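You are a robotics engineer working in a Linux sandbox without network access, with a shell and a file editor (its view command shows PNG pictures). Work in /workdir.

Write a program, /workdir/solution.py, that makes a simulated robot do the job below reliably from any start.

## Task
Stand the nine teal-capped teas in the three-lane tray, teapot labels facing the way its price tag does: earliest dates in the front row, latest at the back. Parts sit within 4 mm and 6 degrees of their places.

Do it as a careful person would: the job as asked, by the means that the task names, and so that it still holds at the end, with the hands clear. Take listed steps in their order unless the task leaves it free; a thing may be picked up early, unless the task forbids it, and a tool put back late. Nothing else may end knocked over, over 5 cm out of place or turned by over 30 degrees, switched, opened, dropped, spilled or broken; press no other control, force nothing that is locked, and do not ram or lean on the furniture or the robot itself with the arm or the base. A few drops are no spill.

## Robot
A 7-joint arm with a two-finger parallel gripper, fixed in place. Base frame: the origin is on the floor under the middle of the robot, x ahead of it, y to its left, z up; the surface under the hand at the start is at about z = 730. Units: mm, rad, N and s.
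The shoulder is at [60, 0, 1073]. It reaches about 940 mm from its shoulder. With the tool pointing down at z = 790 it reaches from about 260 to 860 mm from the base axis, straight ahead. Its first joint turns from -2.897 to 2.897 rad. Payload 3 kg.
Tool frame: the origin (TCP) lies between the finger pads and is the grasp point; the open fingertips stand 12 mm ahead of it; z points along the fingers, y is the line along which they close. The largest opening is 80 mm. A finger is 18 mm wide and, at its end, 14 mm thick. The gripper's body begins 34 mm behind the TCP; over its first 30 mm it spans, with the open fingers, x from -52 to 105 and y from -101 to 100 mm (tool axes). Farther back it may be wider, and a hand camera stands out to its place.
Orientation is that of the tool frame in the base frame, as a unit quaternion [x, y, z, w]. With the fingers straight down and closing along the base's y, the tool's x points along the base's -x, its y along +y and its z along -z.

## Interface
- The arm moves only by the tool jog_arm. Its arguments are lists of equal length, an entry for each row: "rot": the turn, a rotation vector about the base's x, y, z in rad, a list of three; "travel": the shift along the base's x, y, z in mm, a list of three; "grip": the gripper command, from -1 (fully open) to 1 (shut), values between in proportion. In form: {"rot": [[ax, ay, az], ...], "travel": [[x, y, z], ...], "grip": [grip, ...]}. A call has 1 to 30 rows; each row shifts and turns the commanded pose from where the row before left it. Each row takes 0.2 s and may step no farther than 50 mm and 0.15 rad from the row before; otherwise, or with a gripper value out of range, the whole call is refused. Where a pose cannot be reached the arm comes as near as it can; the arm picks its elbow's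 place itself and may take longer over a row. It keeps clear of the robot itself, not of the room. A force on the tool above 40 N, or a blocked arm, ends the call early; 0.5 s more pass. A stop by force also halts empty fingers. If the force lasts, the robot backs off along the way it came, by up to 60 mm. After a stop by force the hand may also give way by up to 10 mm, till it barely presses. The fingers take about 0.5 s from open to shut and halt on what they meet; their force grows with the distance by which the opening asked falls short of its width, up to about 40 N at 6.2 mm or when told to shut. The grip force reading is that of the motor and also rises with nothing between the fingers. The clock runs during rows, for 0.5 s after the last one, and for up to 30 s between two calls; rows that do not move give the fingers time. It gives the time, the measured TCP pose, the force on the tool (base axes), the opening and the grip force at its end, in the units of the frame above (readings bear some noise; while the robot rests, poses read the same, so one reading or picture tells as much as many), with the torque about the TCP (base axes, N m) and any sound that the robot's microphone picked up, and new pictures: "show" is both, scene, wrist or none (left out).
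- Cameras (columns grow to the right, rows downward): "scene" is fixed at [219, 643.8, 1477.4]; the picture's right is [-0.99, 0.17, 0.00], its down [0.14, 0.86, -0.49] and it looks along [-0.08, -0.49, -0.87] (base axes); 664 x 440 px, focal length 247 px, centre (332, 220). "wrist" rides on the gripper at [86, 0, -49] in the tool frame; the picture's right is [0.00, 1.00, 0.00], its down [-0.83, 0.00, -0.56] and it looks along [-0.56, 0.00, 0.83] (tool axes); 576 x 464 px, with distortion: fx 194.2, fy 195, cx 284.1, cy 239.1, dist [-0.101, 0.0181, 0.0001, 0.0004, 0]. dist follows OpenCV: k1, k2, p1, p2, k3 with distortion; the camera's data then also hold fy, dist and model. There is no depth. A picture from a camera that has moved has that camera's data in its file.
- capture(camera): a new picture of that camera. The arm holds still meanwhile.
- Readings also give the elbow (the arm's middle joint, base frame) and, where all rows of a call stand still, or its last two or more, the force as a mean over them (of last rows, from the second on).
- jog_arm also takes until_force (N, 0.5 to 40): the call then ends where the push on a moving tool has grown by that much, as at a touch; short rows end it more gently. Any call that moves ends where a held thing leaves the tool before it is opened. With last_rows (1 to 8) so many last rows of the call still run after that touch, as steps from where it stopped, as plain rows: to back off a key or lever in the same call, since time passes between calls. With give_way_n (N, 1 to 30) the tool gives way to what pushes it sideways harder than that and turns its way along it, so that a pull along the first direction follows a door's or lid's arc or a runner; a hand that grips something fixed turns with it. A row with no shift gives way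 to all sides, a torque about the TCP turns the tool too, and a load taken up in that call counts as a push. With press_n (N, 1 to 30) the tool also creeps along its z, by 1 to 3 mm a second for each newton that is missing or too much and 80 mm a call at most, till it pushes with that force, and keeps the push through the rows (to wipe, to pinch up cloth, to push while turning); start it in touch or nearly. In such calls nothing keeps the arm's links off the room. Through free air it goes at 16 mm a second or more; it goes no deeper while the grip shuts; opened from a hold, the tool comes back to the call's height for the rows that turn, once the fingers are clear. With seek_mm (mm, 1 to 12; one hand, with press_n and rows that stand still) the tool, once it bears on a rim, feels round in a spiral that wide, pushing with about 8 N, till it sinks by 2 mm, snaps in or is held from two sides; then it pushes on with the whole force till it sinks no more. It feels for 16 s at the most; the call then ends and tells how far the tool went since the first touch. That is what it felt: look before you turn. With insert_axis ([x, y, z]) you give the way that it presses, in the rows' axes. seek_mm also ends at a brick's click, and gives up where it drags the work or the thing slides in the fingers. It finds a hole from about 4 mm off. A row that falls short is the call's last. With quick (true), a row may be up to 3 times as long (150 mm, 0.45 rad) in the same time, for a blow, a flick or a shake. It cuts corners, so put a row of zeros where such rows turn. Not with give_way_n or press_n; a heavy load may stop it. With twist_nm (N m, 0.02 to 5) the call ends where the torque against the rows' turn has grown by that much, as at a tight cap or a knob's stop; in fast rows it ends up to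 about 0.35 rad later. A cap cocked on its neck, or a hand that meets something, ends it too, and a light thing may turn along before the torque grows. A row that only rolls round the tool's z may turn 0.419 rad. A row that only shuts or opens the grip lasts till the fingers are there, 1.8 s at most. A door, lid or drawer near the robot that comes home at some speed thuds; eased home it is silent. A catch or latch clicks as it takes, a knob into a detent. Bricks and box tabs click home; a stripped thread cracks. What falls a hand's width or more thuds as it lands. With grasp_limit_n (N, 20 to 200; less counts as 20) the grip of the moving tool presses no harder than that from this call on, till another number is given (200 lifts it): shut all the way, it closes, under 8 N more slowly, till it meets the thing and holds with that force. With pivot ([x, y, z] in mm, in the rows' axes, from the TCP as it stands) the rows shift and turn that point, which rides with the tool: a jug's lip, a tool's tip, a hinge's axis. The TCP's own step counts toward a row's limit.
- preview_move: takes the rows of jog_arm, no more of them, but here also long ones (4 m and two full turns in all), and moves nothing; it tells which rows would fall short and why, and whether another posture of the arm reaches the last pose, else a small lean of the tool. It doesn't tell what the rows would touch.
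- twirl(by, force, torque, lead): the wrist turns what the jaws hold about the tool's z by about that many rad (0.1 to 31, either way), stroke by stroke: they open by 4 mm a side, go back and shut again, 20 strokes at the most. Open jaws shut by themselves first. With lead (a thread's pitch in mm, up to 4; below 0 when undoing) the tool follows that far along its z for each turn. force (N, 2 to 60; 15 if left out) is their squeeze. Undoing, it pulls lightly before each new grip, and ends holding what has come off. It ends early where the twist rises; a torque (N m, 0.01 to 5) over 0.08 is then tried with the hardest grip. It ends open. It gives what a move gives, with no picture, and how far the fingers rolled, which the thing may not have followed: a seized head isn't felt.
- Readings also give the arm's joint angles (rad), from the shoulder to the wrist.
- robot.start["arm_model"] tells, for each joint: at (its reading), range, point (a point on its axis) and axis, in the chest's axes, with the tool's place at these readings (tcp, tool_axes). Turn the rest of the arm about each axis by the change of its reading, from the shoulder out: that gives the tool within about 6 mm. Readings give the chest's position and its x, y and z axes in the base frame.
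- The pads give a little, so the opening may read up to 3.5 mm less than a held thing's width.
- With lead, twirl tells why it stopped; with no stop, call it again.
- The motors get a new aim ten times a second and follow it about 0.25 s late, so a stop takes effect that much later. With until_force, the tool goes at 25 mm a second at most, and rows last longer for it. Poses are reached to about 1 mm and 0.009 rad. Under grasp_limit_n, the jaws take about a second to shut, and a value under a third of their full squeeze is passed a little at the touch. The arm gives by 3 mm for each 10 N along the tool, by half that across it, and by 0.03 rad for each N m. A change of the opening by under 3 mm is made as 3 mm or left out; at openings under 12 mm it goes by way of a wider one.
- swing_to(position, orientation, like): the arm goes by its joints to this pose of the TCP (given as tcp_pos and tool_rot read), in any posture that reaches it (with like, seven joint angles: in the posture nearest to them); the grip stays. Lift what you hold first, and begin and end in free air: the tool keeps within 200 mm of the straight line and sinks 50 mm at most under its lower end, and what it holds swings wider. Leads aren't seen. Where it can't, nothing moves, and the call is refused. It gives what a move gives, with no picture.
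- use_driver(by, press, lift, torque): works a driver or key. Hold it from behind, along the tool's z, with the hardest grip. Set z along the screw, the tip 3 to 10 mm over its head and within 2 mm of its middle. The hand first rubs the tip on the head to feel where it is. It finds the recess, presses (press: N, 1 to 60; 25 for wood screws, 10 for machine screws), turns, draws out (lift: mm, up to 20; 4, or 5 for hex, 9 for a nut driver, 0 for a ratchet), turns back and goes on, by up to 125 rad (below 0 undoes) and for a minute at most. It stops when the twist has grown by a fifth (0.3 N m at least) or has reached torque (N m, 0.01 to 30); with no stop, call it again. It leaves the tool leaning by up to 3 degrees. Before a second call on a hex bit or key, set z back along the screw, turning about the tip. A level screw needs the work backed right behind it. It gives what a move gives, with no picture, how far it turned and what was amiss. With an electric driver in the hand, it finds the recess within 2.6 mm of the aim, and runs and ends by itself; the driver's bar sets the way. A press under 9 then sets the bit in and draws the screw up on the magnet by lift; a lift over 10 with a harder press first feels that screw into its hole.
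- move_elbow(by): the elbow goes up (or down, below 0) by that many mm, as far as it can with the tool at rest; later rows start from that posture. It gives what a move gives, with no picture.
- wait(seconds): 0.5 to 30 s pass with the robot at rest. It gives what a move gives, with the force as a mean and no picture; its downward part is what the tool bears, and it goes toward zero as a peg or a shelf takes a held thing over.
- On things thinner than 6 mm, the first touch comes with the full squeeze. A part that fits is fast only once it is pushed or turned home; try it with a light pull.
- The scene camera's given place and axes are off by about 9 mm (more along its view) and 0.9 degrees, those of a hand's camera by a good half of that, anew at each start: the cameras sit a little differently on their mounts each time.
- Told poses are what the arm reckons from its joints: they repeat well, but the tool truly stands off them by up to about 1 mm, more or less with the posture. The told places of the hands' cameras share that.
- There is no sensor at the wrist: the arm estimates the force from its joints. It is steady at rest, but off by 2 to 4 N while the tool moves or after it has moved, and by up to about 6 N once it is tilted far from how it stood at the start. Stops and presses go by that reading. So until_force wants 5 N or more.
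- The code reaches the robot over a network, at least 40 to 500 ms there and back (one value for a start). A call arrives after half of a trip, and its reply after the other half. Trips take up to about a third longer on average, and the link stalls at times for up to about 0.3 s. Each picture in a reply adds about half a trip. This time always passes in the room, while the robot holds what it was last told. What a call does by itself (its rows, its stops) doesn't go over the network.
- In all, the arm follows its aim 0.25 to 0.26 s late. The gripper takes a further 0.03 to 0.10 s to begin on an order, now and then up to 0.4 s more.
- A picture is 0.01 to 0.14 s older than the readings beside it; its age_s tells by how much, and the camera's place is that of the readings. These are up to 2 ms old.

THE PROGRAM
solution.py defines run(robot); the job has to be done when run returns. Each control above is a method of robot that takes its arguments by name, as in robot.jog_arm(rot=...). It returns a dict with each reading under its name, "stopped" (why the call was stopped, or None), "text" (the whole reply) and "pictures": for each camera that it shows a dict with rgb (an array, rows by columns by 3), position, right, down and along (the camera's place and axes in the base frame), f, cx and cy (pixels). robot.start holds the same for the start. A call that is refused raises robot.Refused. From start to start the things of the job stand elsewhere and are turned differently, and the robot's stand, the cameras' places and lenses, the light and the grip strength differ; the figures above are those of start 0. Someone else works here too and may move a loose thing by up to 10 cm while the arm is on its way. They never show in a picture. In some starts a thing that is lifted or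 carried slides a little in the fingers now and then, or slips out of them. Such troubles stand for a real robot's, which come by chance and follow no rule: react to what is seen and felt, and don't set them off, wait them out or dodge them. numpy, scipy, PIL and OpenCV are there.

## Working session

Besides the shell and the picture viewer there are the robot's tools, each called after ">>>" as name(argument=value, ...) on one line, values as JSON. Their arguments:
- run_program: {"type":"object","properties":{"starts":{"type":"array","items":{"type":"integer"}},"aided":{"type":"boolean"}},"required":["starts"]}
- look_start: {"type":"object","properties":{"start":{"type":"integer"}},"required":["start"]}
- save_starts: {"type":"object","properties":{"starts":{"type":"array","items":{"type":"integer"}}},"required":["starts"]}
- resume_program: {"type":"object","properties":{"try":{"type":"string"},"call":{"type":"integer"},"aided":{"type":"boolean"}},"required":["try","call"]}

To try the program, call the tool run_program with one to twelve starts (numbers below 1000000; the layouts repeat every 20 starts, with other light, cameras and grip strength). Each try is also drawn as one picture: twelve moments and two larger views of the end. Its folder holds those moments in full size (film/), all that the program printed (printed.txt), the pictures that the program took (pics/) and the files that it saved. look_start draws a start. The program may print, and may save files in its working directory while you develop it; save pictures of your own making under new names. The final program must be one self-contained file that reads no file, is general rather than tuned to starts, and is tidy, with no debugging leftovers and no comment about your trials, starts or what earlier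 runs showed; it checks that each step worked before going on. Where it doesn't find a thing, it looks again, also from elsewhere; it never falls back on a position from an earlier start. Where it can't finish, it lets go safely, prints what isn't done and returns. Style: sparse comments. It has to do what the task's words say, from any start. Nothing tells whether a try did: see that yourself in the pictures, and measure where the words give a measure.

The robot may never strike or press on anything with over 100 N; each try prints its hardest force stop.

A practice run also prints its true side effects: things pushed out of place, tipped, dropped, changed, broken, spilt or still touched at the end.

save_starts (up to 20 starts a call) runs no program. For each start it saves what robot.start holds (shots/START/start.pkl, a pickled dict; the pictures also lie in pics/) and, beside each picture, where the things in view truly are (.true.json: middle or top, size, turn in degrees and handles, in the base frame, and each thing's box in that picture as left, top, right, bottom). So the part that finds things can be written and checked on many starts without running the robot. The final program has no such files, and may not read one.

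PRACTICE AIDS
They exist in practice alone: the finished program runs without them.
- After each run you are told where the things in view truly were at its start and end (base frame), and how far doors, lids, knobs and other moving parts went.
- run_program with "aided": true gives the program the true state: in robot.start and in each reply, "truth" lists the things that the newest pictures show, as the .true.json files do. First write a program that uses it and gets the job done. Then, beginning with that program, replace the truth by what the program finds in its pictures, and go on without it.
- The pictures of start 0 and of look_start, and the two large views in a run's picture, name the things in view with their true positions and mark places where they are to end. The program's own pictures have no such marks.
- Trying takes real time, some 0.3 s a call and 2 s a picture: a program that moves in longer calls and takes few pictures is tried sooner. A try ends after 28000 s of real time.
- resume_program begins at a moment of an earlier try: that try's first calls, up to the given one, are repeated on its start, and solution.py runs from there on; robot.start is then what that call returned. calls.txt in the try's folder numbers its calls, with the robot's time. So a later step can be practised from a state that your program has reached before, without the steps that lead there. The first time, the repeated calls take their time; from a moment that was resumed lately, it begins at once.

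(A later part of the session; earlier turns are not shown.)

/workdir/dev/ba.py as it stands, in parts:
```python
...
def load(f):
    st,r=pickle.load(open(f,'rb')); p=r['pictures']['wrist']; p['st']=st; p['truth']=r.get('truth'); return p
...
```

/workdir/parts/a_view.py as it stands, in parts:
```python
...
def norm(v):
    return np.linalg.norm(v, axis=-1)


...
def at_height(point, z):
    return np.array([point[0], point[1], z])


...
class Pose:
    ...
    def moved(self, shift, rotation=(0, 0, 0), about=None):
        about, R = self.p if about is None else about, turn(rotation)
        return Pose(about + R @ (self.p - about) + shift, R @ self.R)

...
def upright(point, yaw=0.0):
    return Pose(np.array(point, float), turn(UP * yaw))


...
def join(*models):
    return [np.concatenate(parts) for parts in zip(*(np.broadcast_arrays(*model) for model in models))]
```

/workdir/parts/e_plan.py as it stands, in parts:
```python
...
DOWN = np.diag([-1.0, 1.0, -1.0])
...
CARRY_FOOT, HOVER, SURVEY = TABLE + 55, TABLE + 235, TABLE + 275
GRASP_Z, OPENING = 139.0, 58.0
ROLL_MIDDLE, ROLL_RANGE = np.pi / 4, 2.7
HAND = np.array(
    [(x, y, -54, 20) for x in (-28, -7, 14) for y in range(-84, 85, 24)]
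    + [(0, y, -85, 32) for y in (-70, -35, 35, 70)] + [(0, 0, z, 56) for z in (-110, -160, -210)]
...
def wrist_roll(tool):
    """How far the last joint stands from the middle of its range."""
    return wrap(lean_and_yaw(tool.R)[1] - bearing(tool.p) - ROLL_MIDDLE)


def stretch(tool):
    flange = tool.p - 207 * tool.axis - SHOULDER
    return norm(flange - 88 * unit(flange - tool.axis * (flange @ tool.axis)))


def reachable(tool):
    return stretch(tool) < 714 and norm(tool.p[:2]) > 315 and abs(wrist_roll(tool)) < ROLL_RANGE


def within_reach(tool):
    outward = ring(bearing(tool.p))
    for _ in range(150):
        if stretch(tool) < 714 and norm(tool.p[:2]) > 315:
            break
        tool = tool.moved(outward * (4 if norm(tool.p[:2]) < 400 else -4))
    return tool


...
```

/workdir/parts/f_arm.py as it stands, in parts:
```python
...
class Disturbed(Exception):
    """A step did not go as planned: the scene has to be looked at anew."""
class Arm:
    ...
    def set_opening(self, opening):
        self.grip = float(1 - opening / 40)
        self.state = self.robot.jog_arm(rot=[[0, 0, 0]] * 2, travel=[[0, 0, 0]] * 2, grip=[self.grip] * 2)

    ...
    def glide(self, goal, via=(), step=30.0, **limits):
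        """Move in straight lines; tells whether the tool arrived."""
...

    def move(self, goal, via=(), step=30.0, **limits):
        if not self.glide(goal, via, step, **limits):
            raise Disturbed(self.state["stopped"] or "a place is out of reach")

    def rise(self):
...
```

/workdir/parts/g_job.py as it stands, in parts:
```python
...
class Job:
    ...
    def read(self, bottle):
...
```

```bash
cd /workdir && cat parts/a_view.py parts/b_bottle.py
```

```text
"""Stand nine teas in the three-lane tray, labels to the front, sorted by expiry date."""
from dataclasses import dataclass
from functools import lru_cache
from itertools import combinations, product

import cv2
import numpy as np
from scipy.ndimage import gaussian_filter, maximum_filter
from scipy.optimize import least_squares, linear_sum_assignment
from scipy.sparse.csgraph import dijkstra
from scipy.spatial.transform import Rotation

COUNT = 9
TABLE = 730.0
UP = np.array([0.0, 0.0, 1.0])

# Bottle, in mm from its foot; its x axis points through the teapot label.
HEIGHT, RADIUS = 149.5, 29.2
CAP_R, CAP_RIM_R, CAP_LOW, CAP_MID = 19.0, 18.4, 129.1, 139.5
LABEL_LOW, LABEL_TOP, FRONT_BAND, BACK_BAND = 25.0, 105.0, 83.5, 92.2
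FRONT_HALF, BACK_HALF = np.radians(67.7), np.radians(49.3)
POT_Z, POT_HALF_HEIGHT, POT_HALF = 58.8, 11.0, np.radians(24.4)
HULL = np.array([(18, 29), (36, 30), (54, 30), (72, 30), (88, 30), (100, 30), (120, 20), (139, 22)], float)

# Tray, in mm from the middle of its floor; x runs across the lanes, y away from the price tag.
TRAY_FLOOR, WALL_HEIGHT, HALF_LENGTH = 8.8, 31.0, 91.5
LANE_PITCH, ROW_PITCH, RIB_PITCH = 65.0, 60.4, 8.0
RIBS = np.array([lane * LANE_PITCH + k * RIB_PITCH for lane in (-1, 0, 1) for k in range(-3, 4)])
WALLS = LANE_PITCH * np.array([-1.5, -0.5, 0.5, 1.5])


# ---------------------------------------------------------------- geometry

def norm(v):
    return np.linalg.norm(v, axis=-1)


def unit(v):
    return v / (norm(v)[..., None] + 1e-12)


def wrap(angle):
    return (angle + np.pi) % (2 * np.pi) - np.pi


def xyz(x, y, z):
    return np.stack(np.broadcast_arrays(x, y, z), -1).astype(float)


def ring(angle, radius=1.0, z=0.0):
    return xyz(radius * np.cos(angle), radius * np.sin(angle), z)


def at_height(point, z):
    return np.array([point[0], point[1], z])


def apart(a, b):
    return norm((a - b)[..., :2])


def heading(v):
    return np.arctan2(v[..., 1], v[..., 0])


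def turn(rotvec):
    return cv2.Rodrigues(np.asarray(rotvec, float))[0]


def rotvec(matrix):
    return Rotation.from_matrix(matrix).as_rotvec()


def swing(a, b):
    """The shortest rotation vector that takes direction a to direction b."""
    axis = np.cross(a, b)
    return unit(axis) * np.arctan2(norm(axis), a @ b)


@dataclass(frozen=True, eq=False)
class Pose:
    p: np.ndarray
    R: np.ndarray

    def __call__(self, points):
        return np.asarray(points, float) @ self.R.T + self.p

    def __matmul__(self, other):
        return Pose(self(other.p), self.R @ other.R)

    def local(self, points):
        return (points - self.p) @ self.R

    def inverse(self):
        return Pose(-self.p @ self.R, self.R.T)

    def moved(self, shift, rotation=(0, 0, 0), about=None):
        about, R = self.p if about is None else about, turn(rotation)
        return Pose(about + R @ (self.p - about) + shift, R @ self.R)

    @property
    def yaw(self):
        return heading(self.R[:, 0])

    @property
    def axis(self):
        return self.R[:, 2]


def upright(point, yaw=0.0):
    return Pose(np.array(point, float), turn(UP * yaw))


def raised_to(pose, z):
    return Pose(at_height(pose.p, z), pose.R)


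def matches(a, b, shift, degrees):
    return apart(a.p, b.p) < shift and norm(rotvec(a.R @ b.R.T)) < np.radians(degrees)


def cap_of(pose):
    return pose(UP * CAP_MID)


def stands(pose):
    return pose.axis[2] > np.cos(np.radians(4))


def by_cap(grasp):
    return grasp.p[2] > LABEL_TOP


def hull_of(bottles):
    """Centres and radii of balls that fill these bottle poses."""
    centres = np.reshape([pose(HULL[:, :1] * UP) for pose in bottles], (-1, 3))
    return centres, np.tile(HULL[:, 1], len(bottles))


def clearance(balls, other_balls):
    (centres, radii), (other_centres, other_radii) = balls, other_balls
    return (norm(centres[:, None] - other_centres) - radii[:, None] - other_radii).min(initial=np.inf)


def gap_between(bottles, others):
    return clearance(hull_of(bottles), hull_of(others))


def hidden(points, eye, bottles):
    rays, lengths = unit(points - eye).astype(np.float32), norm(points - eye).astype(np.float32)
    centres, radii = hull_of(bottles)
    along = rays @ (centres - eye).T.astype(np.float32)
    grazing = np.sqrt(np.maximum(norm(centres - eye) ** 2 - (radii + 1.5) ** 2, 0)).astype(np.float32)
    return ((along > grazing) & (grazing < lengths[..., None])).any(-1)


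# ---------------------------------------------------------------- pictures

class View:
    """A picture with its camera model and colour channels."""

    def __init__(self, picture, mount, tool=None, opening=80.0):
        axes = np.array([picture["right"], picture["down"], picture["along"]], float).T
        self.told = Pose(np.array(picture["position"], float), Rotation.from_matrix(axes).as_matrix())
        self.focal = np.array([picture["f"], picture.get("fy", picture["f"])])
        self.centre = np.array([picture["cx"], picture["cy"]]) - 0.5
        self.dist = picture.get("dist", np.zeros(5))
        self.size = np.array(picture["rgb"].shape[1::-1])
        self.tool = tool
        self.set_mount(mount)
        self.free = self._hand_mask(opening)
        r, g, b = cv2.split(self._balanced(np.asarray(picture["rgb"], np.float32)))
        self.grey = 0.3 * r + 0.59 * g + 0.11 * b
        self.cool = np.minimum(g, b) - r - 1.5 * np.maximum(b - 1.15 * g, 0)
        r, g, b, cool = (cv2.GaussianBlur(c, (0, 0), 0.8) for c in (r, g, b, self.cool))
        level = np.maximum(r, g) + 10
        self.teal = cool / level
        self.yellow = (g - b - np.abs(r - g)) / level
        self.red = (r - g - np.abs(g - b)) / level

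    def set_mount(self, mount):
        self.camera = self.told @ Pose(mount[:3], turn(mount[3:]))

    def _hand_mask(self, opening):
        free = np.zeros(self.size[::-1], np.uint8)
        free[3:-3, 3:-3] = 1
        if self.tool is not None:
            free[int(self.project(self.tool([24, 0, -34]))[1]):] = 0
            for side, (tip, root) in product((-1, 1), (((0, 15, 13), (0, 20, -10)), ((3, 20, -8), (4, 44, -40)))):
                corners = [(x, side * (opening / 2 + y), z) for x in (-11, 11) for *ys, z in (tip, root) for y in ys]
                cv2.fillConvexPoly(free, cv2.convexHull(self.project(self.tool(corners)).astype(np.int32)), 0)
        return free.astype(np.float32)

    def _balanced(self, rgb):
        pixels = rgb[self.free > 0][::7] + 1
        pale = pixels[pixels.min(1) >= min(0.7, np.median(pixels.min(1) / pixels.max(1))) * pixels.max(1)]
        white = np.median(pale[pale[:, 1] >= np.percentile(pale[:, 1], 60)], 0)
        return rgb * (150 / white)

    def pixel(self, q):
        """Pixels of points that are given in the camera's axes."""
        k1, k2, p1, p2, k3 = self.dist
        depth = np.maximum(q[..., 2], 0.2 * norm(q[..., :2]) + 1e-6)
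        x, y = q[..., 0] / depth, q[..., 1] / depth
        r2 = x * x + y * y
        k = 1 + r2 * (k1 + r2 * (k2 + r2 * k3))
        bent = [x * k + 2 * p1 * x * y + p2 * (r2 + 2 * x * x), y * k + p1 * (r2 + 2 * y * y) + 2 * p2 * x * y]
        return np.stack(bent, -1) * self.focal + self.centre

    def project(self, points):
        return self.pixel(self.camera.local(points))

    def sample(self, channel, points, method=cv2.INTER_LINEAR):
        return pick(channel, self.project(points), method)

    def sees(self, points, bottles=()):
        return (self.sample(self.free, points) > 0.99) & ~hidden(points, self.camera.p, bottles)


def pick(channel, pixels, method=cv2.INTER_LINEAR):
    grid = pixels.astype(np.float32).reshape(-1, pixels.shape[-2] if pixels.ndim > 1 and pixels.size else 1, 2)
    values = cv2.remap(channel, grid, None, method) if grid.size else np.zeros(0)
    return values.reshape(pixels.shape[:-1])


def blur(image, sigma):
    return cv2.GaussianBlur(image.astype(np.float32), (0, 0), sigma)


def plane(frame, half, step):
    ticks = np.arange(-half, half + step / 2, step)
    return frame(xyz(*np.meshgrid(ticks, ticks), 0))


class Edges:
    """Model edges (point, tangent, outward) matched to the nearest fall of a channel in a view."""

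    def __init__(self, view, pose, model, channel, reach, least):
        points, tangents, outward = model
        pixels = view.project(pose(points))
        normals = unit(view.project(pose(points + 0.5 * tangents)) - pixels)[:, ::-1] * [1, -1]
        normals *= np.sign(((view.project(pose(points + 0.5 * outward)) - pixels) * normals).sum(1))[:, None]
        steps = np.arange(-reach - 2, reach + 2.1, 0.5)
        line = pixels[:, None] + steps[:, None] * normals[:, None]
        side = normals[:, None, ::-1] * [1, -1]
        profile = sum(pick(channel, line + k * side) for k in (-1, 0, 1)) / 3
        fall = (profile[:, :-6] + profile[:, 1:-5] - profile[:, 5:-1] - profile[:, 6:]) / 2
        before, peak, after = fall[:, :-2], fall[:, 1:-1], fall[:, 2:]
        offsets = steps[4:-4]
        merit = np.where((peak >= before) & (peak > after) & (peak > least), peak, 0)
        best = np.arange(len(points)), (merit * (1 - 0.5 * (offsets / reach) ** 2)).argmax(1)
        bend = np.minimum(before[best] - 2 * peak[best] + after[best], -1e-6)
        offset = offsets[best[1]] + 0.25 * (before[best] - after[best]) / bend
        found = merit[best] > 0
        self.view, self.sought = view, len(points)
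        self.points, self.normals = points[found], normals[found]
        self.pixels = (pixels + offset[:, None] * normals)[found]

    def errors(self, pose):
        return ((self.view.project(pose(self.points)) - self.pixels) * self.normals).sum(1)


def soften(errors):
    return np.sign(errors) * np.sqrt(np.log1p((errors / 0.6) ** 2))


def fit_pose(find_edges, start, spread, reaches, about=None, axes=np.eye(3)):
    """Refine a pose within its spread (3 shifts, 3 turns); gives the pose and the share of edges that agree."""
    def pose_at(x):
        return start.moved(axes @ (x * spread)[:3], axes @ (x * spread)[3:], about)

    def errors(x):
        pose = pose_at(x)
        return np.concatenate([e.errors(pose) for e in edges])

    x = np.zeros(6)
    for reach in reaches:
        edges = find_edges(pose_at(x), reach)
        if sum(len(e.points) for e in edges) < 8:
            return start, 0.0
        scale = max(1.0, reach / 3)
        x = least_squares(lambda x: np.r_[soften(errors(x) / scale), x], x, ftol=1e-3, max_nfev=20).x
    return pose_at(x), (np.abs(errors(x)) < 1.2).sum() / sum(e.sought for e in edges)


def select(model, keep):
    return [part[keep] for part in model]


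def join(*models):
    return [np.concatenate(parts) for parts in zip(*(np.broadcast_arrays(*model) for model in models))]


# ---------------------------------------------------------------- finding bottles

def cap_edges(view, pose, reach, others=()):
    eye = pose.local(view.camera.p)
    angles = np.linspace(0, 2 * np.pi, 40, endpoint=False)
    facing = ring(angles) @ eye > CAP_R
    parts = []
    for z, up in ((HEIGHT, 1), (CAP_LOW, -1)):
        rim = angles[facing != ((eye[2] - z) * up > 0)]
        parts.append((ring(rim, CAP_RIM_R, z), ring(rim + np.pi / 2), ring(rim, 1, up)))
    for side in (-1, 1):
        if norm(eye[:2]) > 3 * CAP_R:
            angle = heading(eye) + side * np.arccos(CAP_R / norm(eye[:2]))
            parts.append((ring(angle, CAP_R, np.linspace(CAP_LOW + 4, HEIGHT - 3, 4)), UP, ring(angle)))
    model = join(*parts)
    seen = view.sees(pose(model[0] + 2 * model[2]), others)
    return Edges(view, pose, select(model, seen), view.cool, reach, 6)


def label_edges(view, pose, reach, others=()):
    borders = []
    for middle, half, band in ((0, FRONT_HALF, FRONT_BAND), (np.pi, BACK_HALF, BACK_BAND)):
        for side in (-1, 1):
            angle = middle + side * half
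            borders.append((ring(angle, RADIUS, np.arange(LABEL_LOW + 4, 100, 3)), UP, side * ring(angle + np.pi / 2)))
        arc = middle + np.arange(0.08 - half, half - 0.07, 0.1)
        borders += [(ring(arc, RADIUS, z), ring(arc + np.pi / 2), -UP) for z in (LABEL_LOW, band)]
    t = np.radians(np.r_[-50:61:10, 120:161:10, 200:231:10])
    arc, z = POT_HALF * np.cos(t), POT_Z + POT_HALF_HEIGHT * np.sin(t)
    pot = ring(arc, RADIUS, z), ring(arc + np.pi / 2, -np.sin(t), np.cos(t)), -ring(arc + np.pi / 2, np.cos(t), np.sin(t))
    eye, edges = pose.local(view.camera.p), []
    for model, channel, least in ((join(*borders), view.cool, 4), (pot, view.grey, 8)):
        flat = model[0] * [1, 1, 0]
        facing = (unit(flat) * unit(eye - model[0])).sum(1) > 0.14
        edges.append(Edges(view, pose, select(model, facing & view.sees(pose(model[0]), others)), channel, reach, least))
    return edges


def fit_bottle(views, start, spread, others=(), reaches=(5, 3), axes=np.eye(3)):
    def find_edges(pose, reach):
        return [e for v in views for e in [cap_edges(v, pose, reach, others)] + label_edges(v, pose, reach, others)]
    return fit_pose(find_edges, start, np.array(spread), reaches, cap_of(start), axes)


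def fit_cap(view, start, reaches=(6, 3, 2)):
    spread = np.array([20, 20, 8, 0, 0, 0])
    return fit_pose(lambda pose, reach: [cap_edges(view, pose, reach)], start, spread, reaches)


def cap_in_sight(view, pose, others=()):
    rim = pose(ring(np.arange(8) * np.pi / 4, CAP_R + 3, HEIGHT))
    return unit(view.camera.p - cap_of(pose))[2] > 0.5 and view.sees(rim, others).all()


def teal_discs(view):
    """Rough poses of standing bottles, from teal patches that are as large as a cap."""
    step = 3.0
    half = min(1.9 * (view.camera.p[2] - TABLE - CAP_MID), 1100)
    grid = plane(upright(at_height(view.camera.p, TABLE + 5 + CAP_MID)), half, step)
    teal = view.sample(((view.teal > 0.2) * view.free).astype(np.float32), grid)
    score = blur(teal, 10 / step)
    peaks = (score > 0.7) & (score >= cv2.dilate(score, np.ones((15, 15))))
    return [upright(point - UP * CAP_MID) for point in grid[peaks]]


def standing_caps(view):
    caps = []
    for rough in teal_discs(view):
        if cap_in_sight(view, rough):
            pose, support = fit_cap(view, rough)
            if support > 0.65 and -25 < pose.p[2] - TABLE < 40 and all(apart(pose.p, c.p) > 30 for c in caps):
                caps.append(pose)
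    return caps


def group_sightings(views, radius):
    """Lists of (view, pose) that show the same standing bottle."""
    groups = []
    for view in views:
        for pose in standing_caps(view):
            gaps = [apart(np.mean([p.p for _, p in group], 0), pose.p) for group in groups]
            if gaps and min(gaps) < radius:
                groups[np.argmin(gaps)].append((view, pose))
            else:
                groups.append([(view, pose)])
    return groups


def label_turn(views, pose, others=()):
    """The turn about the bottle's axis that lays the labels best on what is seen, and its lead over other turns."""
    angles, z = np.meshgrid(np.radians(np.arange(0, 360, 3)), np.arange(LABEL_LOW + 6, LABEL_TOP - 3, 3))
    points, normals = pose(ring(angles, RADIUS, z)), ring(angles) @ pose.R.T
    front, back = np.abs(wrap(angles)) < FRONT_HALF, np.abs(wrap(angles - np.pi)) < BACK_HALF
    band = (front & (z > FRONT_BAND)) | (back & (z > BACK_BAND))
    pot = np.hypot(wrap(angles) / POT_HALF, (z - POT_Z) / POT_HALF_HEIGHT) < 1
    colour, shade = (np.array([np.roll(pattern, k, 1) for k in range(z.shape[1])]) for pattern in
                     (0.3 * (front | back) + 0.22 * band - 0.4, -0.5 * band - 0.7 * pot))
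    misfit = np.full(z.shape[1], 1e-3)
    for view in views:
        ray = view.camera.p - points
        weight = np.clip((unit(ray) * normals).sum(-1) - 0.12, 0, 1) / norm(ray) * view.sees(points, others)
        light = np.log(view.sample(view.grey, points) + 5) - shade
        light -= (light * weight).sum(1, keepdims=True) / (weight.sum(0) + 1e-9)
        tint = view.sample(view.teal, points) - colour
        misfit += (weight * (np.minimum(tint ** 2, 0.12) + np.minimum(light ** 2, 0.3))).sum((1, 2))
    best = angles[0, misfit.argmin()]
    return wrap(best), misfit[np.abs(wrap(angles[0] - best)) > 0.6].min() / misfit.min()


def measure_bottle(views, pose, others, turn_known=True):
    twist, lead = label_turn(views, pose, others)
    twists = [twist] if not turn_known else [0.0, twist] if lead > 1.3 else [0.0]
    fits = [fit_bottle(views, pose.moved(0, pose.axis * t), (3, 3, 3, 0, 0, 0.06), others, axes=pose.R) for t in twists]
    return max(fits, key=lambda fit: fit[1] + 0.05 * matches(fit[0], pose, 8, 15))


def measure_held(view, expected, others):
    """The held bottle's pose: as expected, unless one that has slid or swung in the fingers fits clearly better."""
    def pitch(pose):
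        x, _, z = -pose.axis @ view.tool.R
        return np.arctan2(x, z)

    pose, support = fit_bottle([view], expected, (0.3, 0.3, 0.3, 0.02, 0.03, 0.1), others, (5, 3), view.tool.R)
    swings = np.arange(-1.6, 1.7, 0.16) if support < 0.55 and by_cap(expected.inverse() @ view.tool) else []
    starts = [expected.moved(0, view.tool.R[:, 1] * angle, view.tool.p) for angle in swings]
    starts = [expected] + [pose for pose in starts if -0.5 < pitch(pose) < max(0.5, pitch(expected))]
    loose = [fit_bottle([view], start, (4, 0.7, 6, 0.02, 0.15, 0.15), others, (14, 6, 3), view.tool.R) for start in starts]
    best = max(loose, key=lambda fit: fit[1])
    return best if best[1] > support + 0.1 else (pose, support)


def nearest_views(views, point):
    return sorted(views, key=lambda view: norm(view.camera.p - point) + 1e3 * (not view.sees(point)))[:6]


def standing_bottles(views, known=()):
    rough = []
    for group in sorted(group_sightings(views, 14), key=len, reverse=True):
        pose = upright(np.median([p.p for _, p in group], 0))
        expected = sum(cap_in_sight(view, pose, rough) for view in views)
        if len(group) >= max(2, 0.5 * expected) and all(apart(pose.p, other.p) > 36 for other in rough):
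            rough.append(pose)
    bottles = []
    for cap in rough:
        near, others = nearest_views(views, cap_of(cap)), [other for other in rough if other is not cap]
        yaws = [old.yaw for old in known if apart(old.p, cap.p) < 8 and stands(old)]
        pose, support = measure_bottle(near, upright(cap.p, yaws[0] if yaws else 0.0), others, bool(yaws))
        leaning, leaning_support = fit_bottle(near, pose, (3, 3, 3, 0.1, 0.1, 0.06), others, (8, 5, 3))
        DEBUG('standing', [pose], support, leaning_support, np.degrees(np.arccos(leaning.axis[2])).round(1))
        if leaning_support > max(support + 0.15, 0.6) and not stands(leaning):
            bottles.append(leaning)
        elif support > 0.55:
            bottles.append(pose)
    return bottles


def colour_vote(view, channel, points, others):
    """1 where a point shows this colour, -1 where it does not, 0 where another bottle is on its line of sight."""
    return view.sees(points + 3 * (points - view.camera.p), others) * np.clip(10 * view.sample(channel, points) - 1.7, -1, 1)


def likeness(views, cap, axes, others):
    """For each axis, how well the views show a teal cap and band and the yellow tea where these belong."""
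    zones = (("teal", ((134, 19), (145, 19), (99, 29))), ("yellow", ((6, 27), (19, 29), (111, 26), (118, 20))))
    score = 0
    for view in views:
        across = unit(np.cross(axes, view.camera.p - cap))
        outward = np.cross(across, axes)[:, None] * 0.8 + across[:, None] * np.array([[-0.6], [0.6]])
        for colour, rings in zones:
            points = np.hstack([cap + (z - CAP_MID) * axes[:, None] + radius * outward for z, radius in rings])
            score += colour_vote(view, getattr(view, colour), points, others).sum(1)
    return score


def fallen_bottle(views, centre, others):
    """The pose of a bottle that lies or leans somewhere round the centre, or None."""
    views = nearest_views(views, at_height(centre, TABLE + RADIUS))
    grid = np.array([plane(upright(at_height(centre, TABLE + z)), 270, 7) for z in range(20, 180, 7)])
    teal = np.array([np.mean([colour_vote(view, view.teal, layer, others) for view in views], 0) for layer in grid])
    teal = gaussian_filter(teal, 0.8)
    spots = grid[teal > 0.1][np.argsort(-teal[teal > 0.1])]
    axes = np.vstack([ring(np.radians(np.arange(0, 360, 7.5)), np.sin(tilt), np.cos(tilt))
                      for tilt in np.radians(np.arange(6, 125, 7))])
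    guesses = []
    while len(spots) and len(guesses) < 80:
        cap, spots = spots[0], spots[norm(spots - spots[0]) > 11]
        if clearance((cap[None], np.zeros(1)), hull_of(others)) > 3:
            possible = axes[cap[2] - CAP_MID * axes[:, 2] > TABLE - 4]
            scores = likeness(views, cap, possible, others)
            axis = possible[scores.argmax()]
            guesses.append((scores.max(), Pose(cap - CAP_MID * axis, turn(swing(UP, axis)))))
    fits = []
    for score, pose in sorted(guesses, key=lambda guess: -guess[0])[:5]:
        for reaches in ((8, 5), (5, 3, 3)):
            pose = pose.moved(0, pose.axis * label_turn(views, pose, others)[0])
            pose, support = fit_bottle(views, pose, (8, 8, 8, 0.15, 0.15, 0.15), others, reaches)
        DEBUG('fallen', [pose], support, score, len(guesses))
        if gap_between([pose], others) > -12:
            fits.append((support, pose))
    support, pose = max(fits, key=lambda fit: fit[0], default=(0, None))
    return pose if support > 0.6 else None
```

```bash
cd /workdir && cat parts/c_tray.py parts/d_date.py; cat dev/hook.py; cat dev/push.py; cat dev/ev.py
```

```text
# ---------------------------------------------------------------- finding the tray

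def tray_edges(view, pose, reach, bottles=()):
    """The sides of the ribs in the tray's floor, and their ends."""
    across, along = np.eye(3)[:2]
    x, y = (a.ravel() for a in np.meshgrid(RIBS, (-85, -31, 0, 31, 85)))
    grooves = (RIBS + RIB_PITCH / 2).reshape(3, -1)[:, :-1].ravel()
    sides = join(*[(xyz(x + side * RIB_PITCH / 4, y, 0), along, side * across) for side in (-1, 1)])
    ends = join((xyz(RIBS, -HALF_LENGTH, 0), across, -along), (xyz(grooves, HALF_LENGTH, 0), across, -along))
    eye, edges = pose.local(view.camera.p), []
    for model in (sides, ends):
        points = model[0]
        rim = points + (eye - points) * WALL_HEIGHT / eye[2]
        in_lane = np.abs(rim[:, 0] - np.round(points[:, 0] / LANE_PITCH) * LANE_PITCH) < LANE_PITCH / 2 - 4
        behind_tag = (rim[:, 1] < -HALF_LENGTH) & (np.abs(rim[:, 0]) < 45)
        seen = in_lane & ~behind_tag & (rim[:, 1] < HALF_LENGTH) & (norm(eye - points) < 400)
        edges.append(Edges(view, pose, select(model, seen & view.sees(pose(points), bottles)), view.grey, reach, 6))
    return edges


def fit_tray(views, start, bottles=()):
    def find_edges(pose, reach):
        return [edges for view in views for edges in tray_edges(view, pose, reach, bottles)]
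    return fit_pose(find_edges, start, np.array([2, 2, 0.5, 0, 0, 0.01]), (2, 2))


def astray(offsets):
    """Whether bottles that stand at these offsets from the tray's middle would stand in its walls."""
    x, y = np.abs(offsets[..., 0]), np.abs(offsets[..., 1])
    in_lane = (np.minimum(x, np.abs(x - LANE_PITCH)) < 4.5) & (y < HALF_LENGTH - RADIUS + 3.5)
    return ~in_lane & (np.hypot(np.maximum(x - WALLS[-1], 0), np.maximum(y - HALF_LENGTH, 0)) < RADIUS - 4)


def tray_moved(views, tray, bottles):
    """Whether the ribs in sight lie otherwise than this pose of the tray says."""
    kinds = zip(*(tray_edges(view, tray, 2, bottles) for view in views))
    for edges, (share, spare) in zip(kinds, ((0.97, 12), (0.4, 14))):
        DEBUG('stayed', sum((np.abs(e.errors(tray)) < 1.5).sum() for e in edges), sum(e.sought for e in edges))
        if sum((np.abs(e.errors(tray)) < 1.5).sum() for e in edges) < share * (sum(e.sought for e in edges) - spare):
            return True
    return False


def top_view(views, grid, bottles):
    """Fine detail in a level plane, averaged over the views that see it."""
    total, count = 0.0, 0.5
    for view in views:
        grey = view.sample(view.grey, grid)
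        seen = cv2.erode(view.sees(grid, bottles).astype(np.float32), np.ones((5, 5)))
        total = total + seen * np.clip(grey / (blur(grey, 4) + 5) - 1, -0.3, 0.3)
        count = count + seen
    return (total / count).astype(np.float32)


def striped_patch(views, centre):
    """Middle and direction of the largest patch of parallel stripes at the height of the tray's floor."""
    step = 1.5
    grid = plane(upright(at_height(centre, TABLE + TRAY_FLOOR)), 540, step)
    tensor = 0
    for view in views:
        grey = view.sample(view.grey, grid)
        ripple = np.clip((blur(grey, 0.7) - blur(grey, 1.8)) / (blur(grey, 6) + 20), -0.08, 0.08)
        slope = cv2.Scharr(ripple, -1, 1, 0) + 1j * cv2.Scharr(ripple, -1, 0, 1)
        tensor = tensor + slope ** 2 * cv2.erode(view.sample(view.free, grid), np.ones((7, 7)))
    tensor = blur(tensor.real, 45 / step) + 1j * blur(tensor.imag, 45 / step)
    best = np.unravel_index(np.abs(tensor).argmax(), tensor.shape)
    return upright(grid[best], np.angle(tensor[best]) / 2)


def find_tray(views, guess, bottles):
    """The pose near the guess at which ribs and walls lie best on the pictures, or None."""
    x, y = np.meshgrid(np.arange(-112, 113), np.arange(-112, 113))

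    def lines(places, half_width):
        drawn = (np.abs(x[..., None] - places).min(-1) <= half_width) & (np.abs(y) < HALF_LENGTH)
        return blur(drawn, 0.8) - blur(drawn, 4)

    half, found = 230, []
    patterns = lines(RIBS, 2), lines(WALLS, 1.5)
    tops = [top_view(views, plane(guess, half, 1.0) + UP * z, bottles) for z in (0, WALL_HEIGHT)]
    for degrees in range(-30, 31):
        frame, spin = guess.moved(0, UP * np.radians(degrees)), cv2.getRotationMatrix2D((half, half), degrees, 1)
        places = plane(frame, half - 112, 1.0)
        score = sum(cv2.matchTemplate(cv2.warpAffine(top, spin, top.shape), pattern, cv2.TM_CCOEFF_NORMED)
                    for top, pattern in zip(tops, patterns))
        score -= 0.1 * sum(astray((pose.p - places) @ frame.R) for pose in bottles if stands(pose))
        found.append((score.max(), Pose(places.reshape(-1, 3)[score.argmax()], frame.R)))
    score, pose = max(found, key=lambda match: match[0])
    fits = [fit_tray(views, pose.moved(pose.R[:, 1] * shift), bottles) for shift in (0, -3, 3)]
    pose, support = max(fits, key=lambda fit: fit[1])
    DEBUG('tray', score, support)
    return pose if score > 0.15 and support > 0.5 else None


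def shows_tag(view, tray):
    face = xyz(*np.meshgrid(np.arange(-30, 31, 6), -HALF_LENGTH - 11, np.arange(12, 33, 4)))
    return (view.sample(view.red, tray(face)) > 0.25).mean() > 0.4


def calibrate(views, mount, tray=None):
    """How the hand camera truly sits: the offset under which all views agree on the caps and the tray."""
    groups = [group for group in group_sightings(views, 14 if tray else 36) if len(group) > 2]
    things = [upright(np.median([p.p for _, p in group], 0)) for group in groups]
    edges = [[cap_edges(view, pose, 2) for view, pose in group] for group in groups]
    if tray:
        edges.append([e for view in views for e in tray_edges(view, fit_tray([view], tray, things)[0], 2, things)])
        things.append(upright(at_height(tray.p, TABLE + TRAY_FLOOR), tray.yaw))
    first = 6 + 4 * len(things)
    spread = np.r_[4, 4, 7, [0.01] * 3, [20, 20, 20, 0.05] * len(things), ([0.25] * 3 + [0.0007] * 3) * len(views)]
    if tray:
        spread[first - 2] = 0.5

    def errors(x):
        value = x * spread
        for view, wobble in zip(views, value[first:].reshape(-1, 6)):
            view.set_mount(value[:6] + wobble)
        poses = [thing.moved(v[:3], UP * v[3]) for thing, v in zip(things, value[6:first].reshape(-1, 4))]
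        return np.concatenate([0.5 * soften(e.errors(pose) / scale) for pose, own in zip(poses, edges) for e in own] + [x])

    x = np.r_[mount, np.zeros(len(spread) - 6)] / spread
    for scale in (2, 1) if tray else (10, 2):
        x = least_squares(errors, x, ftol=1e-4, max_nfev=15).x
    DEBUG('calib', (x * spread)[:6], 'wobble', np.abs((x * spread)[first:].reshape(-1, 6)).max(0), len(groups))
    for view in views:
        view.set_mount((x * spread)[:6])
    return (x * spread)[:6]


# ---------------------------------------------------------------- reading dates

# Strokes of a bold sans-serif type in hundredths of an em: advance width, then polylines.
GLYPHS = {
    " ": "28",
    "0": "56|28 64 18 61 12 50 11 34 12 19 18 8 28 4 38 8 43 19 45 34 43 50 38 61 28 64",
    "1": "56|11 53 27 63 30 63 30 5|12 5 48 5",
    "2": "56|11 53 17 62 28 64 39 61 44 50 39 38 17 18 10 6 46 5",
    "3": "56|11 55 17 62 28 64 39 61 43 52 39 41 25 35 40 31 45 20 41 8 28 4 15 7 10 15",
    "4": "56|39 5 39 63 35 63 7 20 50 19",
    "5": "56|44 63 15 63 13 36 22 39 32 40 42 35 46 23 41 9 28 4 16 7 11 14",
    "6": "56|43 58 38 63 29 64 18 60 12 48 11 32 13 16 19 7 29 4 40 8 45 22 41 35 31 39 20 36 12 28",
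    "7": "56|9 63 45 63 44 58 31 37 25 21 23 5",
    "8": "56|28 36 16 41 12 51 17 62 28 65 39 62 43 51 39 41 28 36 15 31 10 19 15 7 28 4 41 7 46 19 41 31 28 36",
    "9": "56|12 12 17 6 26 4 38 9 43 20 45 36 42 53 37 62 27 65 15 60 10 46 14 33 24 29 35 31 43 40",
    "A": "72|10 5 33 63 39 63 62 5|18 23 54 23",
    "B": "72|14 35 48 35 58 30 61 19 57 9 45 5 14 5 14 63 43 63 54 60 57 51 53 41 44 36",
    "C": "72|61 53 53 61 39 64 24 61 14 50 11 35 14 19 24 8 39 5 53 8 62 18",
    "D": "72|14 5 14 63 36 63 50 59 59 48 61 35 59 21 50 10 37 5 14 5",
    "E": "67|56 63 14 63 14 5 58 5|14 35 53 35",
    "F": "61|52 63 14 63 14 5|14 31 51 31",
    "G": "78|62 54 54 61 40 64 24 61 14 50 11 35 14 19 24 8 40 5 54 7 65 14 65 31 44 31",
    "J": "56|26 63 41 63 41 20 37 8 26 4 15 7 9 15",
    "L": "61|14 63 14 5 54 5",
    "M": "83|13 5 13 63 20 63 42 5 63 63 70 63 70 5",
    "N": "72|13 5 13 63 19 63 53 5 59 5 59 63",
    "O": "78|39 64 24 61 14 50 11 35 14 19 24 8 39 5 54 8 64 19 67 35 64 50 54 61 39 64",
    "P": "67|14 5 14 63 39 63 52 59 56 47 52 35 39 30 14 30",
    "R": "72|14 5 14 63 43 63 55 59 59 48 55 36 42 32 14 32|43 30 60 5",
    "S": "67|53 56 46 63 33 65 19 62 13 51 19 41 33 36 49 31 56 20 50 8 34 4 18 7 11 15",
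    "T": "61|6 63 55 63|31 63 31 5",
    "U": "72|13 63 13 25 16 13 24 6 36 5 48 6 56 13 59 25 59 63",
    "V": "67|10 63 31 5 36 5 57 63",
    "X": "67|13 63 55 5|54 63 12 5",
    "Y": "67|12 63 33 31 55 63|33 31 33 5",
}
MONTHS = "JAN FEB MAR APR MAY JUN JUL AUG SEP OCT NOV DEC".split()
DATE_Z, EM, GRAIN = 47.1, 6.15, 0.25
# Year, month and day: the texts that may stand there, and their middle along the label in mm.
FIELDS = [([str(year) for year in range(24, 34)], 18.8), (MONTHS, 6.8), ([f"{day:02d}" for day in range(1, 32)], -4.8)]


def on_back_label(along, up):
    return ring(np.pi + np.asarray(along) / RADIUS, RADIUS, DATE_Z + np.asarray(up))


@lru_cache(maxsize=None)
def ink(text):
    fine = 4
    width, height = round((4.2 * len(text) + 9) / GRAIN), round(14 / GRAIN)
    image = np.zeros((height * fine, width * fine), np.uint8)
    scale = EM / 100 / GRAIN * fine
    glyphs = [GLYPHS[letter].split("|") for letter in text]
    advances = [int(glyph[0]) - 9 * (text[i:i + 2] == "AY") for i, glyph in enumerate(glyphs)]
    left = -sum(advances) / 2
    for glyph, advance in zip(glyphs, advances):
        for stroke in glyph[1:]:
            points = (np.array(stroke.split(), float).reshape(-1, 2) + [left, -34]) * [scale, -scale]
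            points += np.array(image.shape[::-1]) / 2
            cv2.polylines(image, [points.astype(np.int32)], False, 255, round(12 * scale))
        left += advance
    return cv2.resize(image.astype(np.float32) / 255, (width, height), interpolation=cv2.INTER_AREA)


def field_evidence(view, pose, texts, middle, others):
    """Log-likelihood of each text at one place of the date line; zeros where nothing is legible."""
    half = 2.4 * len(texts[0]) + 0.3 * (len(texts[0]) - 3)
    ends = on_back_label(middle + np.array([-half, half]), np.array([[-3], [3]]))
    pixels = view.project(pose(on_back_label(middle + np.array([0, 1, 0]), [0, 0, -1])))
    jacobian = (pixels[1:] - pixels[0]).T
    if not view.sees(pose(ends), others).all() or np.linalg.det(jacobian) < 0.5:
        return np.zeros(len(texts))
    grid = np.meshgrid(middle + np.arange(-half - 2, half + 2, GRAIN), np.arange(4.7, -4.7, -GRAIN))
    strips = []
    for slope in (-0.06, 0, 0.06):
        points = pose(on_back_label(grid[0], grid[1] + slope * (grid[0] - middle)))
        grey = view.sample(view.grey, points, cv2.INTER_LANCZOS4)
        light = np.polyval(np.polyfit(grid[0][0], grey.mean(0), 1), grid[0][0])
        strips.append((1 - grey / np.maximum(light, 1)).astype(np.float32))
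    ticks = np.arange(-14, 15) * GRAIN
    spread = norm(np.stack(np.meshgrid(ticks, ticks), -1) @ jacobian.T)
    size = (round(2 * half / GRAIN), round(5.8 / GRAIN))
    matches = []
    for sharpness in (0.6, 0.85, 1.15, 1.5):
        kernel = np.exp(-0.5 * (spread / sharpness) ** 2)
        drawn = [cv2.filter2D(ink(text), -1, kernel) for text in texts]
        drawn = [cv2.getRectSubPix(d, size, ((d.shape[1] - 1) / 2, (d.shape[0] - 1) / 2)) for d in drawn]
        matches.append([max(cv2.matchTemplate(s, d, cv2.TM_CCOEFF_NORMED).max() for s in strips) for d in drawn])
    match = np.clip(max(matches, key=max), 0, 1)
    DEBUG('field', [(texts[i], round(float(match[i]), 3)) for i in np.argsort(-match)[:3]], np.round(np.linalg.svd(jacobian)[1], 2), np.argmax(np.max(matches, 1)))
    if match.max() < 0.7:
        return np.zeros(len(texts))
    misfit = np.log(1.03 - match ** 2)
    return 6 * min(np.linalg.svd(jacobian)[1][1], 2.0) ** 2 * (misfit.min() - misfit)


def date_evidence(view, pose, others):
    return [field_evidence(view, pose, texts, middle, others) for texts, middle in FIELDS]


def pooled(*evidences):
    return [sum(parts) for parts in zip(*evidences)]


def margins(evidence):
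    return np.array([np.diff(np.sort(scores))[-1] for scores in evidence])


def decide_field(scores):
    """The index of the text on each bottle; readings that hardly differ count as the same."""
    def fit(group):
        return scores[group].sum(0).max()

    groups = [[i] for i in range(len(scores))]
    while len(groups) > 1:
        loss, a, b = min((fit(a) + fit(b) - fit(a + b), a, b) for a, b in combinations(groups, 2))
        if loss > 3:
            break
        groups = [group for group in groups if group not in (a, b)] + [a + b]
    return [int(scores[group].sum(0).argmax()) for i in range(len(scores)) for group in groups if i in group]


def decide_dates(evidences):
    return list(zip(*(decide_field(np.array(scores)) for scores in zip(*evidences))))


def date_text(date):
    return " ".join(texts[i] for (texts, _), i in zip(FIELDS[::-1], date[::-1]))




import pickle, time
np.set_printoptions(suppress=True, precision=4, linewidth=250)
_log = open('log.txt', 'w'); _S = {'n': 0, 'truth': [], 'old': {}}
def _truth_poses():
    return [(np.array(t['centre']), t) for t in _S['truth'] if t['name'] == 'teal-capped tea bottle']
def _fmt(x):
    if isinstance(x, list) and x and isinstance(x[0], Pose):
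        out = []
        for p in x:
            c = p(UP * 73); T = _truth_poses(); s = f'<{c.round(1)} yaw {np.degrees(wrap(p.yaw + np.pi / 2)):.1f} tilt {np.degrees(np.arccos(min(1, p.axis[2]))):.1f}'
            if T:
                tc, t = min(T, key=lambda t: norm(t[0] - c)); s += f' ERR {(c - tc).round(1)} {np.degrees(wrap(p.yaw + np.pi / 2 - np.radians(t["yaw"]))):.1f} t{t["tilt"]}'
            out.append(s + '>')
        return '\n      '.join(out)
    if isinstance(x, Pose): return f'<{x.p.round(1)} {np.degrees(x.yaw):.2f}>'
    if isinstance(x, float): return f'{x:.2f}'
    return str(x)
def DEBUG(*a):
    print('  #', *map(_fmt, a), file=_log, flush=True)
class _Spy:
    def __init__(s, r): s._r = r; s.start = r.start; s.Refused = r.Refused; s.last = r.start; s.k = 0
    def __getattr__(s, name):
        def call(**k):
            s.k += 1
            try: r = getattr(s._r, name)(**k)
            except s.Refused as e:
                print(s.k, name, 'REFUSED', e, file=_log, flush=True); raise
            if name == 'capture':
                _S['n'] += 1; _S['truth'] = r.get('truth', [])
                pickle.dump((s.last, r), open(f'{_S["n"]:03d}{k["camera"][0]}.pkl', 'wb'))
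                news = []
                for t in _S['truth']:
                    if 'centre' not in t or 'cap' in t['name'].split(): continue
                    old = _S['old'].setdefault(t['name'], [])
                    if not any(norm(np.array(t['centre']) - o) < 4 for o in old):
                        old.append(np.array(t['centre'])); news.append((t['name'], t['centre'], t.get('yaw'), t.get('tilt')))
                print(s.k, 'PIC', _S['n'], k['camera'], news if _S['n'] > 11 else '', f'cpu {time.process_time():.0f}', file=_log, flush=True)
            elif 'tcp_pos' in r:
                s.last = r
                print(s.k, name, r['clock'], r['tcp_pos'], np.round(r['joint angles'], 2), r['contact_force'], r['opening'], (r['stopped'] or '')[:70], file=_log, flush=True)
            return r
        return call
_run = run
def run(robot):
    _run(_Spy(robot))

def run(robot):
    job=Job(robot);arm=job.arm
    tray=upright((401.7,373.7,738.8),-np.pi/4)
    def T():
        r=robot.capture(camera='scene');r2=robot.capture(camera='wrist')
        print([(t['centre'],t['yaw']) for t in r['truth']+r2['truth'] if 'tray' in t['name']])
    top=Pose(at_height(tray.p,HOVER),tool_axes(-np.pi/4))
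    arm.travel(top);T();arm.set_opening(10)
    arm.move(raised_to(top,768),step=15.)
    arm.glide(arm.aim.moved(tray.R[:,0]*40),step=2.,until_force=15)
    print(arm.state['stopped'],tray.local(arm.tool.p),arm.state['contact_force'])
    arm.glide(raised_to(top,768),step=5.);arm.rise();T()
import sys,re,glob,pickle,numpy as np
for D in sorted(sum([glob.glob(a) for a in sys.argv[1:]],[])):
    L=open(D+'/log.txt').read()
    fs=sorted(glob.glob(D+'/*w.pkl'))
    T=None;out=''
    for f in fs[::-1][:40]:
        tr=pickle.load(open(f,'rb'))[1].get('truth',[])
        if f==fs[-1]: B=[t for t in tr if t['name']=='teal-capped tea bottle']
        T=[t for t in tr if t['name']=='three-lane tray']
        if T: break
    if T:
        T=T[0];a=np.radians(T['yaw']);ex=np.array([np.cos(a),np.sin(a)]);ey=np.array([-ex[1],ex[0]]);c=np.array(T['centre'][:2])+3.8*ey
        P=np.array([[(b['centre'][:2]-c)@ex,(b['centre'][:2]-c)@ey] for b in B]);S=np.round(P/[65,60.5])
        out=f"n={len(B)} rows={''.join('FMB'[int(np.clip(r,-1,1))+1] for r in S[:,1])} maxpos={np.linalg.norm(P-np.clip(S,-1,1)*[65,60.5],axis=1).max():.1f} maxyaw={max(abs((b['yaw']-T['yaw']+180)%360-180) for b in B)} tilt={max(b['tilt'] for b in B)}"
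        if '-v' in sys.argv: print(np.round(P-np.clip(S,-1,1)*[65,60.5],1).T.tolist(), T['centre'], re.findall(r'> <(\[.*?\] \S+)>',L)[:1], c.round(1))
    A=re.findall(r'assign (\[.*?\])',L)
    print(D,out,'pics',len(fs),'touch',L.count('# touch'),'high',L.count('route None'),'cpu',re.findall(r'cpu (\d+)',L)[-1],sorted(set(eval(A[-1]))) if A else None)
    for m in re.finditer(r'TROUBLE.*|.*REFUSED.*',L): print('    after pic',re.findall(r'PIC (\d+)',L[:m.start()])[-1:],m.group()[:150])
```

```bash
cd /workdir && ls shots | head -50 | tr '\n' ' '; ls runs | tail -10; cat > /tmp/s.py <<'E'
import sys,glob,json,pickle,re
sys.path.insert(0,'dev')
import numpy as np
src=''.join(open(f).read() for f in sorted(glob.glob('parts/*.py')))
exec(src)
def DEBUG(*a): pass
for s in range(20):
    T=[]
    for f in glob.glob(f'shots/{s}/**/*.true.json',recursive=True):
        d=json.load(open(f)); T+= d if isinstance(d,list) else d.get('things',[])
    B=[np.array(t['centre']) for t in T if t['name']=='teal-capped tea bottle']
    tr=[t for t in T if t['name']=='three-lane tray'][0]
    a=np.radians(tr['yaw']);tray=upright(tr['centre'],a)
    S=[tray([l*65,r*60.4+3.8,0]) for l in(-1,0,1) for r in (-1,0,1)]
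    st=lambda P,z:[stretch(Pose(at_height(p,z),DOWN)) for p in P]
    print(s,len(B),np.round([min(st(B,875)),max(st(B,HOVER)),min(st(S,878)),max(st(S,HOVER))]))
# stretch vs q4 in logs
mx=[]
for D in sorted(glob.glob('runs/013*')):
    q=[np.array(m.split(),float) for m in re.findall(r'\] \[([-\d\. ]+)\] \[',open(D+'/log.txt').read())]
    q=np.array([x for x in q if len(x)==7]); print(D,q.min(0),q.max(0))
E
python /tmp/s.py
```

```text
0 1 10 11 12 13 14 15 16 17 18 19 2 3 4 5 6 7 8 9 012_start38
012_start39
013_start45
013_start48
013_start54
013_start55
013_start56
013_start57
013_start58
013_start59
0 18 [484. 639. 458. 593.]Traceback (most recent call last):
  File "/tmp/s.py", line 12, in <module>
    tr=[t for t in T if t['name']=='three-lane tray'][0]
       ~~~~~~~~~~~~~~~~~~~~~~~~~~~~~~~~~~~~~~~~~~~~~~^^^
IndexError: list index out of range
```

```bash
cd /workdir && sed -i "s/    tr=\[t for t in T if t\['name'\]=='three-lane tray'\]\[0\]/    tr=([t for t in T if t['name']=='three-lane tray']+[dict(centre=np.mean(B,0),yaw=-45)])[0]/" /tmp/s.py && python /tmp/s.py
```

```text
0 18 [484. 639. 458. 593.]
1 18 [408. 591. 355. 497.]
2 18 [339. 608. 308. 459.]
3 18 [494. 691. 458. 593.]
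4 18 [406. 659. 358. 504.]
5 18 [405. 614. 346. 484.]
6 18 [416. 652. 358. 504.]
7 18 [521. 709. 458. 593.]
8 18 [410. 703. 397. 544.]
9 18 [344. 619. 308. 459.]
10 18 [369. 562. 308. 447.]
11 18 [426. 608. 358. 495.]
12 18 [514. 711. 474. 608.]
13 18 [344. 513. 258. 398.]
14 18 [468. 689. 458. 602.]
15 18 [475. 680. 419. 553.]
16 18 [439. 593. 359. 496.]
17 18 [373. 589. 308. 459.]
18 18 [334. 596. 290. 439.]
19 18 [446. 634. 385. 522.]
runs/013_start45 [-0.03 -0.38 -0.62  1.54 -0.27  0.25 -3.48] [1.91 0.7  0.39 2.76 0.38 1.36 1.55]
runs/013_start48 [-0.32 -0.44 -0.61  0.72 -1.05  0.27 -3.52] [1.32 1.1  0.47 2.71 1.34 1.7  2.07]
runs/013_start54 [-0.14 -0.18 -0.49  0.87 -1.11  0.27 -3.19] [1.25 1.03 0.6  2.61 0.36 1.62 1.99]
runs/013_start55 [-0.15 -0.2  -0.56  0.83 -0.18  0.41 -3.22] [1.52 1.03 0.5  2.52 0.36 1.64 1.72]
runs/013_start56 [-0.01 -0.3  -0.64  1.52 -0.85  0.32 -3.35] [1.48 0.71 0.68 2.65 0.8  1.33 2.08]
runs/013_start57 [-0.22 -0.48 -0.55  1.54 -0.32  0.22 -3.25] [1.43 0.71 1.68 2.84 0.35 1.33 1.88]
runs/013_start58 [-0.97 -0.78 -0.9   1.6  -0.68  0.21 -3.37] [0.59 0.64 1.03 3.03 0.9  1.33 2.06]
runs/013_start59 [-0.12 -0.63 -0.74  1.3  -0.45  0.3  -3.26] [2.18 0.81 0.67 2.66 0.38 1.44 2.08]
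```

```bash
cd /workdir && python - <<'E'
import re
def sub(f,a,b):
    s=open(f).read(); assert s.count(a)==1,(f,a); open(f,'w').write(s.replace(a,b))
sub('parts/e_plan.py','''def reachable(tool):
    return stretch(tool) < 714 and norm(tool.p[:2]) > 315 and abs(wrist_roll(tool)) < ROLL_RANGE
''','''def in_range(tool):
    return FOLDED < stretch(tool) < STRETCHED and norm(tool.p[:2]) > 315


def reachable(tool):
    return in_range(tool) and abs(wrist_roll(tool)) < ROLL_RANGE
''')
sub('parts/e_plan.py','''        if stretch(tool) < 714 and norm(tool.p[:2]) > 315:
            break
        tool = tool.moved(outward * (4 if norm(tool.p[:2]) < 400 else -4))
''','''        if in_range(tool):
            break
        tool = tool.moved(outward * (4 if stretch(tool) < STRETCHED else -4))
''')
sub('parts/e_plan.py','''ROLL_MIDDLE, ROLL_RANGE = np.pi / 4, 2.7
''','''ROLL_MIDDLE, ROLL_RANGE = np.pi / 4, 2.7
FOLDED, STRETCHED = 225.0, 714.0
''')
sub('parts/e_plan.py','''def stretch(tool):
''','''def stretch(tool):
    """Distance from the shoulder to the wrist."""
''')
sub('parts/f_arm.py','''    def move(self, goal, via=(), step=30.0, **limits):
        if not self.glide(goal, via, step, **limits):
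            raise Disturbed(self.state["stopped"] or "a place is out of reach")
''','''    def move(self, goal, via=(), step=30.0):
        if not self.glide(goal, via, step):
            reason = self.state["stopped"] or "a place is out of reach"
            self.set_opening(40 * (1 - self.grip))
            raise Disturbed(reason)
''')
sub('parts/a_view.py','from scipy.ndimage import gaussian_filter, maximum_filter','from scipy.ndimage import gaussian_filter')
E
grep -n "until_force\|maximum_filter" parts/*.py; cat dev/drop.py; python -m pyflakes --version; cat runs/013_start57/printed.txt
```

```text
parts/g_job.py:286:            self.arm.glide(self.arm.aim.moved(UP * (goal.p[2] - 7 - height)), step=4.0, until_force=6 + attempt)
parts/g_job.py:300:            self.arm.glide(raised_to(self.arm.aim, TABLE + 25), step=4.0, until_force=8)
parts/g_job.py:354:        self.arm.glide(tool, step=4.0, until_force=7)


# test harness: lets go of bottles at random moments of the carry; dates are taken from the truth
DROP_P, DROP_MAX = 0.4, 2
ROUNDS = 16
_base = _Spy.__getattr__
def _jog(s, **k):
    if not hasattr(s, 'rng') or callable(s.rng):
        s.rng = np.random.default_rng(int(abs(s.start['pictures']['wrist']['rgb'].sum())) + SEED); s.drops = 0
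    T = np.array(k['travel'])
    caller = [f.function for f in __import__('inspect').stack(0)[1:6]]
    if k['grip'][0] == 1 and norm(T[:, :2].sum(0)) > 80 and caller[2] == 'bring' and caller[4] == 'fill_tray' and s.drops < DROP_MAX and s.rng.random() < DROP_P:
        s.drops += 1; n = int(s.rng.uniform(.2, .9) * len(T))
        k = dict(rot=k['rot'][:n + 2], travel=k['travel'][:n + 2], grip=([1] * n + [-.4] * 2)[:len(T)])
        _base(s, 'jog_arm')(**k)
        r = dict(_base(s, 'jog_arm')(rot=[[0, 0, 0]], travel=[[0, 0, 0]], grip=[1]))
        r['stopped'] = 'DROP'
        return r
    return _base(s, 'jog_arm')(**k)
_Spy.jog_arm = _jog
def _read(self, bottle):
    T = _truth_poses()
    if len(T) != 9:
        self.look_from(at_height(self.tray([0, -150, 0]), 1100), self.tray.yaw + np.pi / 2); T = _truth_poses()
    i = np.argmin([apart(t[0], bottle.pose.p) for t in T]); m = [7, 2, 4, 4, 7, 2, 7, 2, 4][i]
    DEBUG('fake read', i)
    for e, k in zip(bottle.evidence, (3, m, m)): e[k] = 20
Job.read = _read
SEED = 0
Looking again: a tea slipped out of the fingers
Looking again: a tea slipped out of the fingers
All nine teas stand in the tray, earliest dates in front.
python3.13: No module named pyflakes
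```

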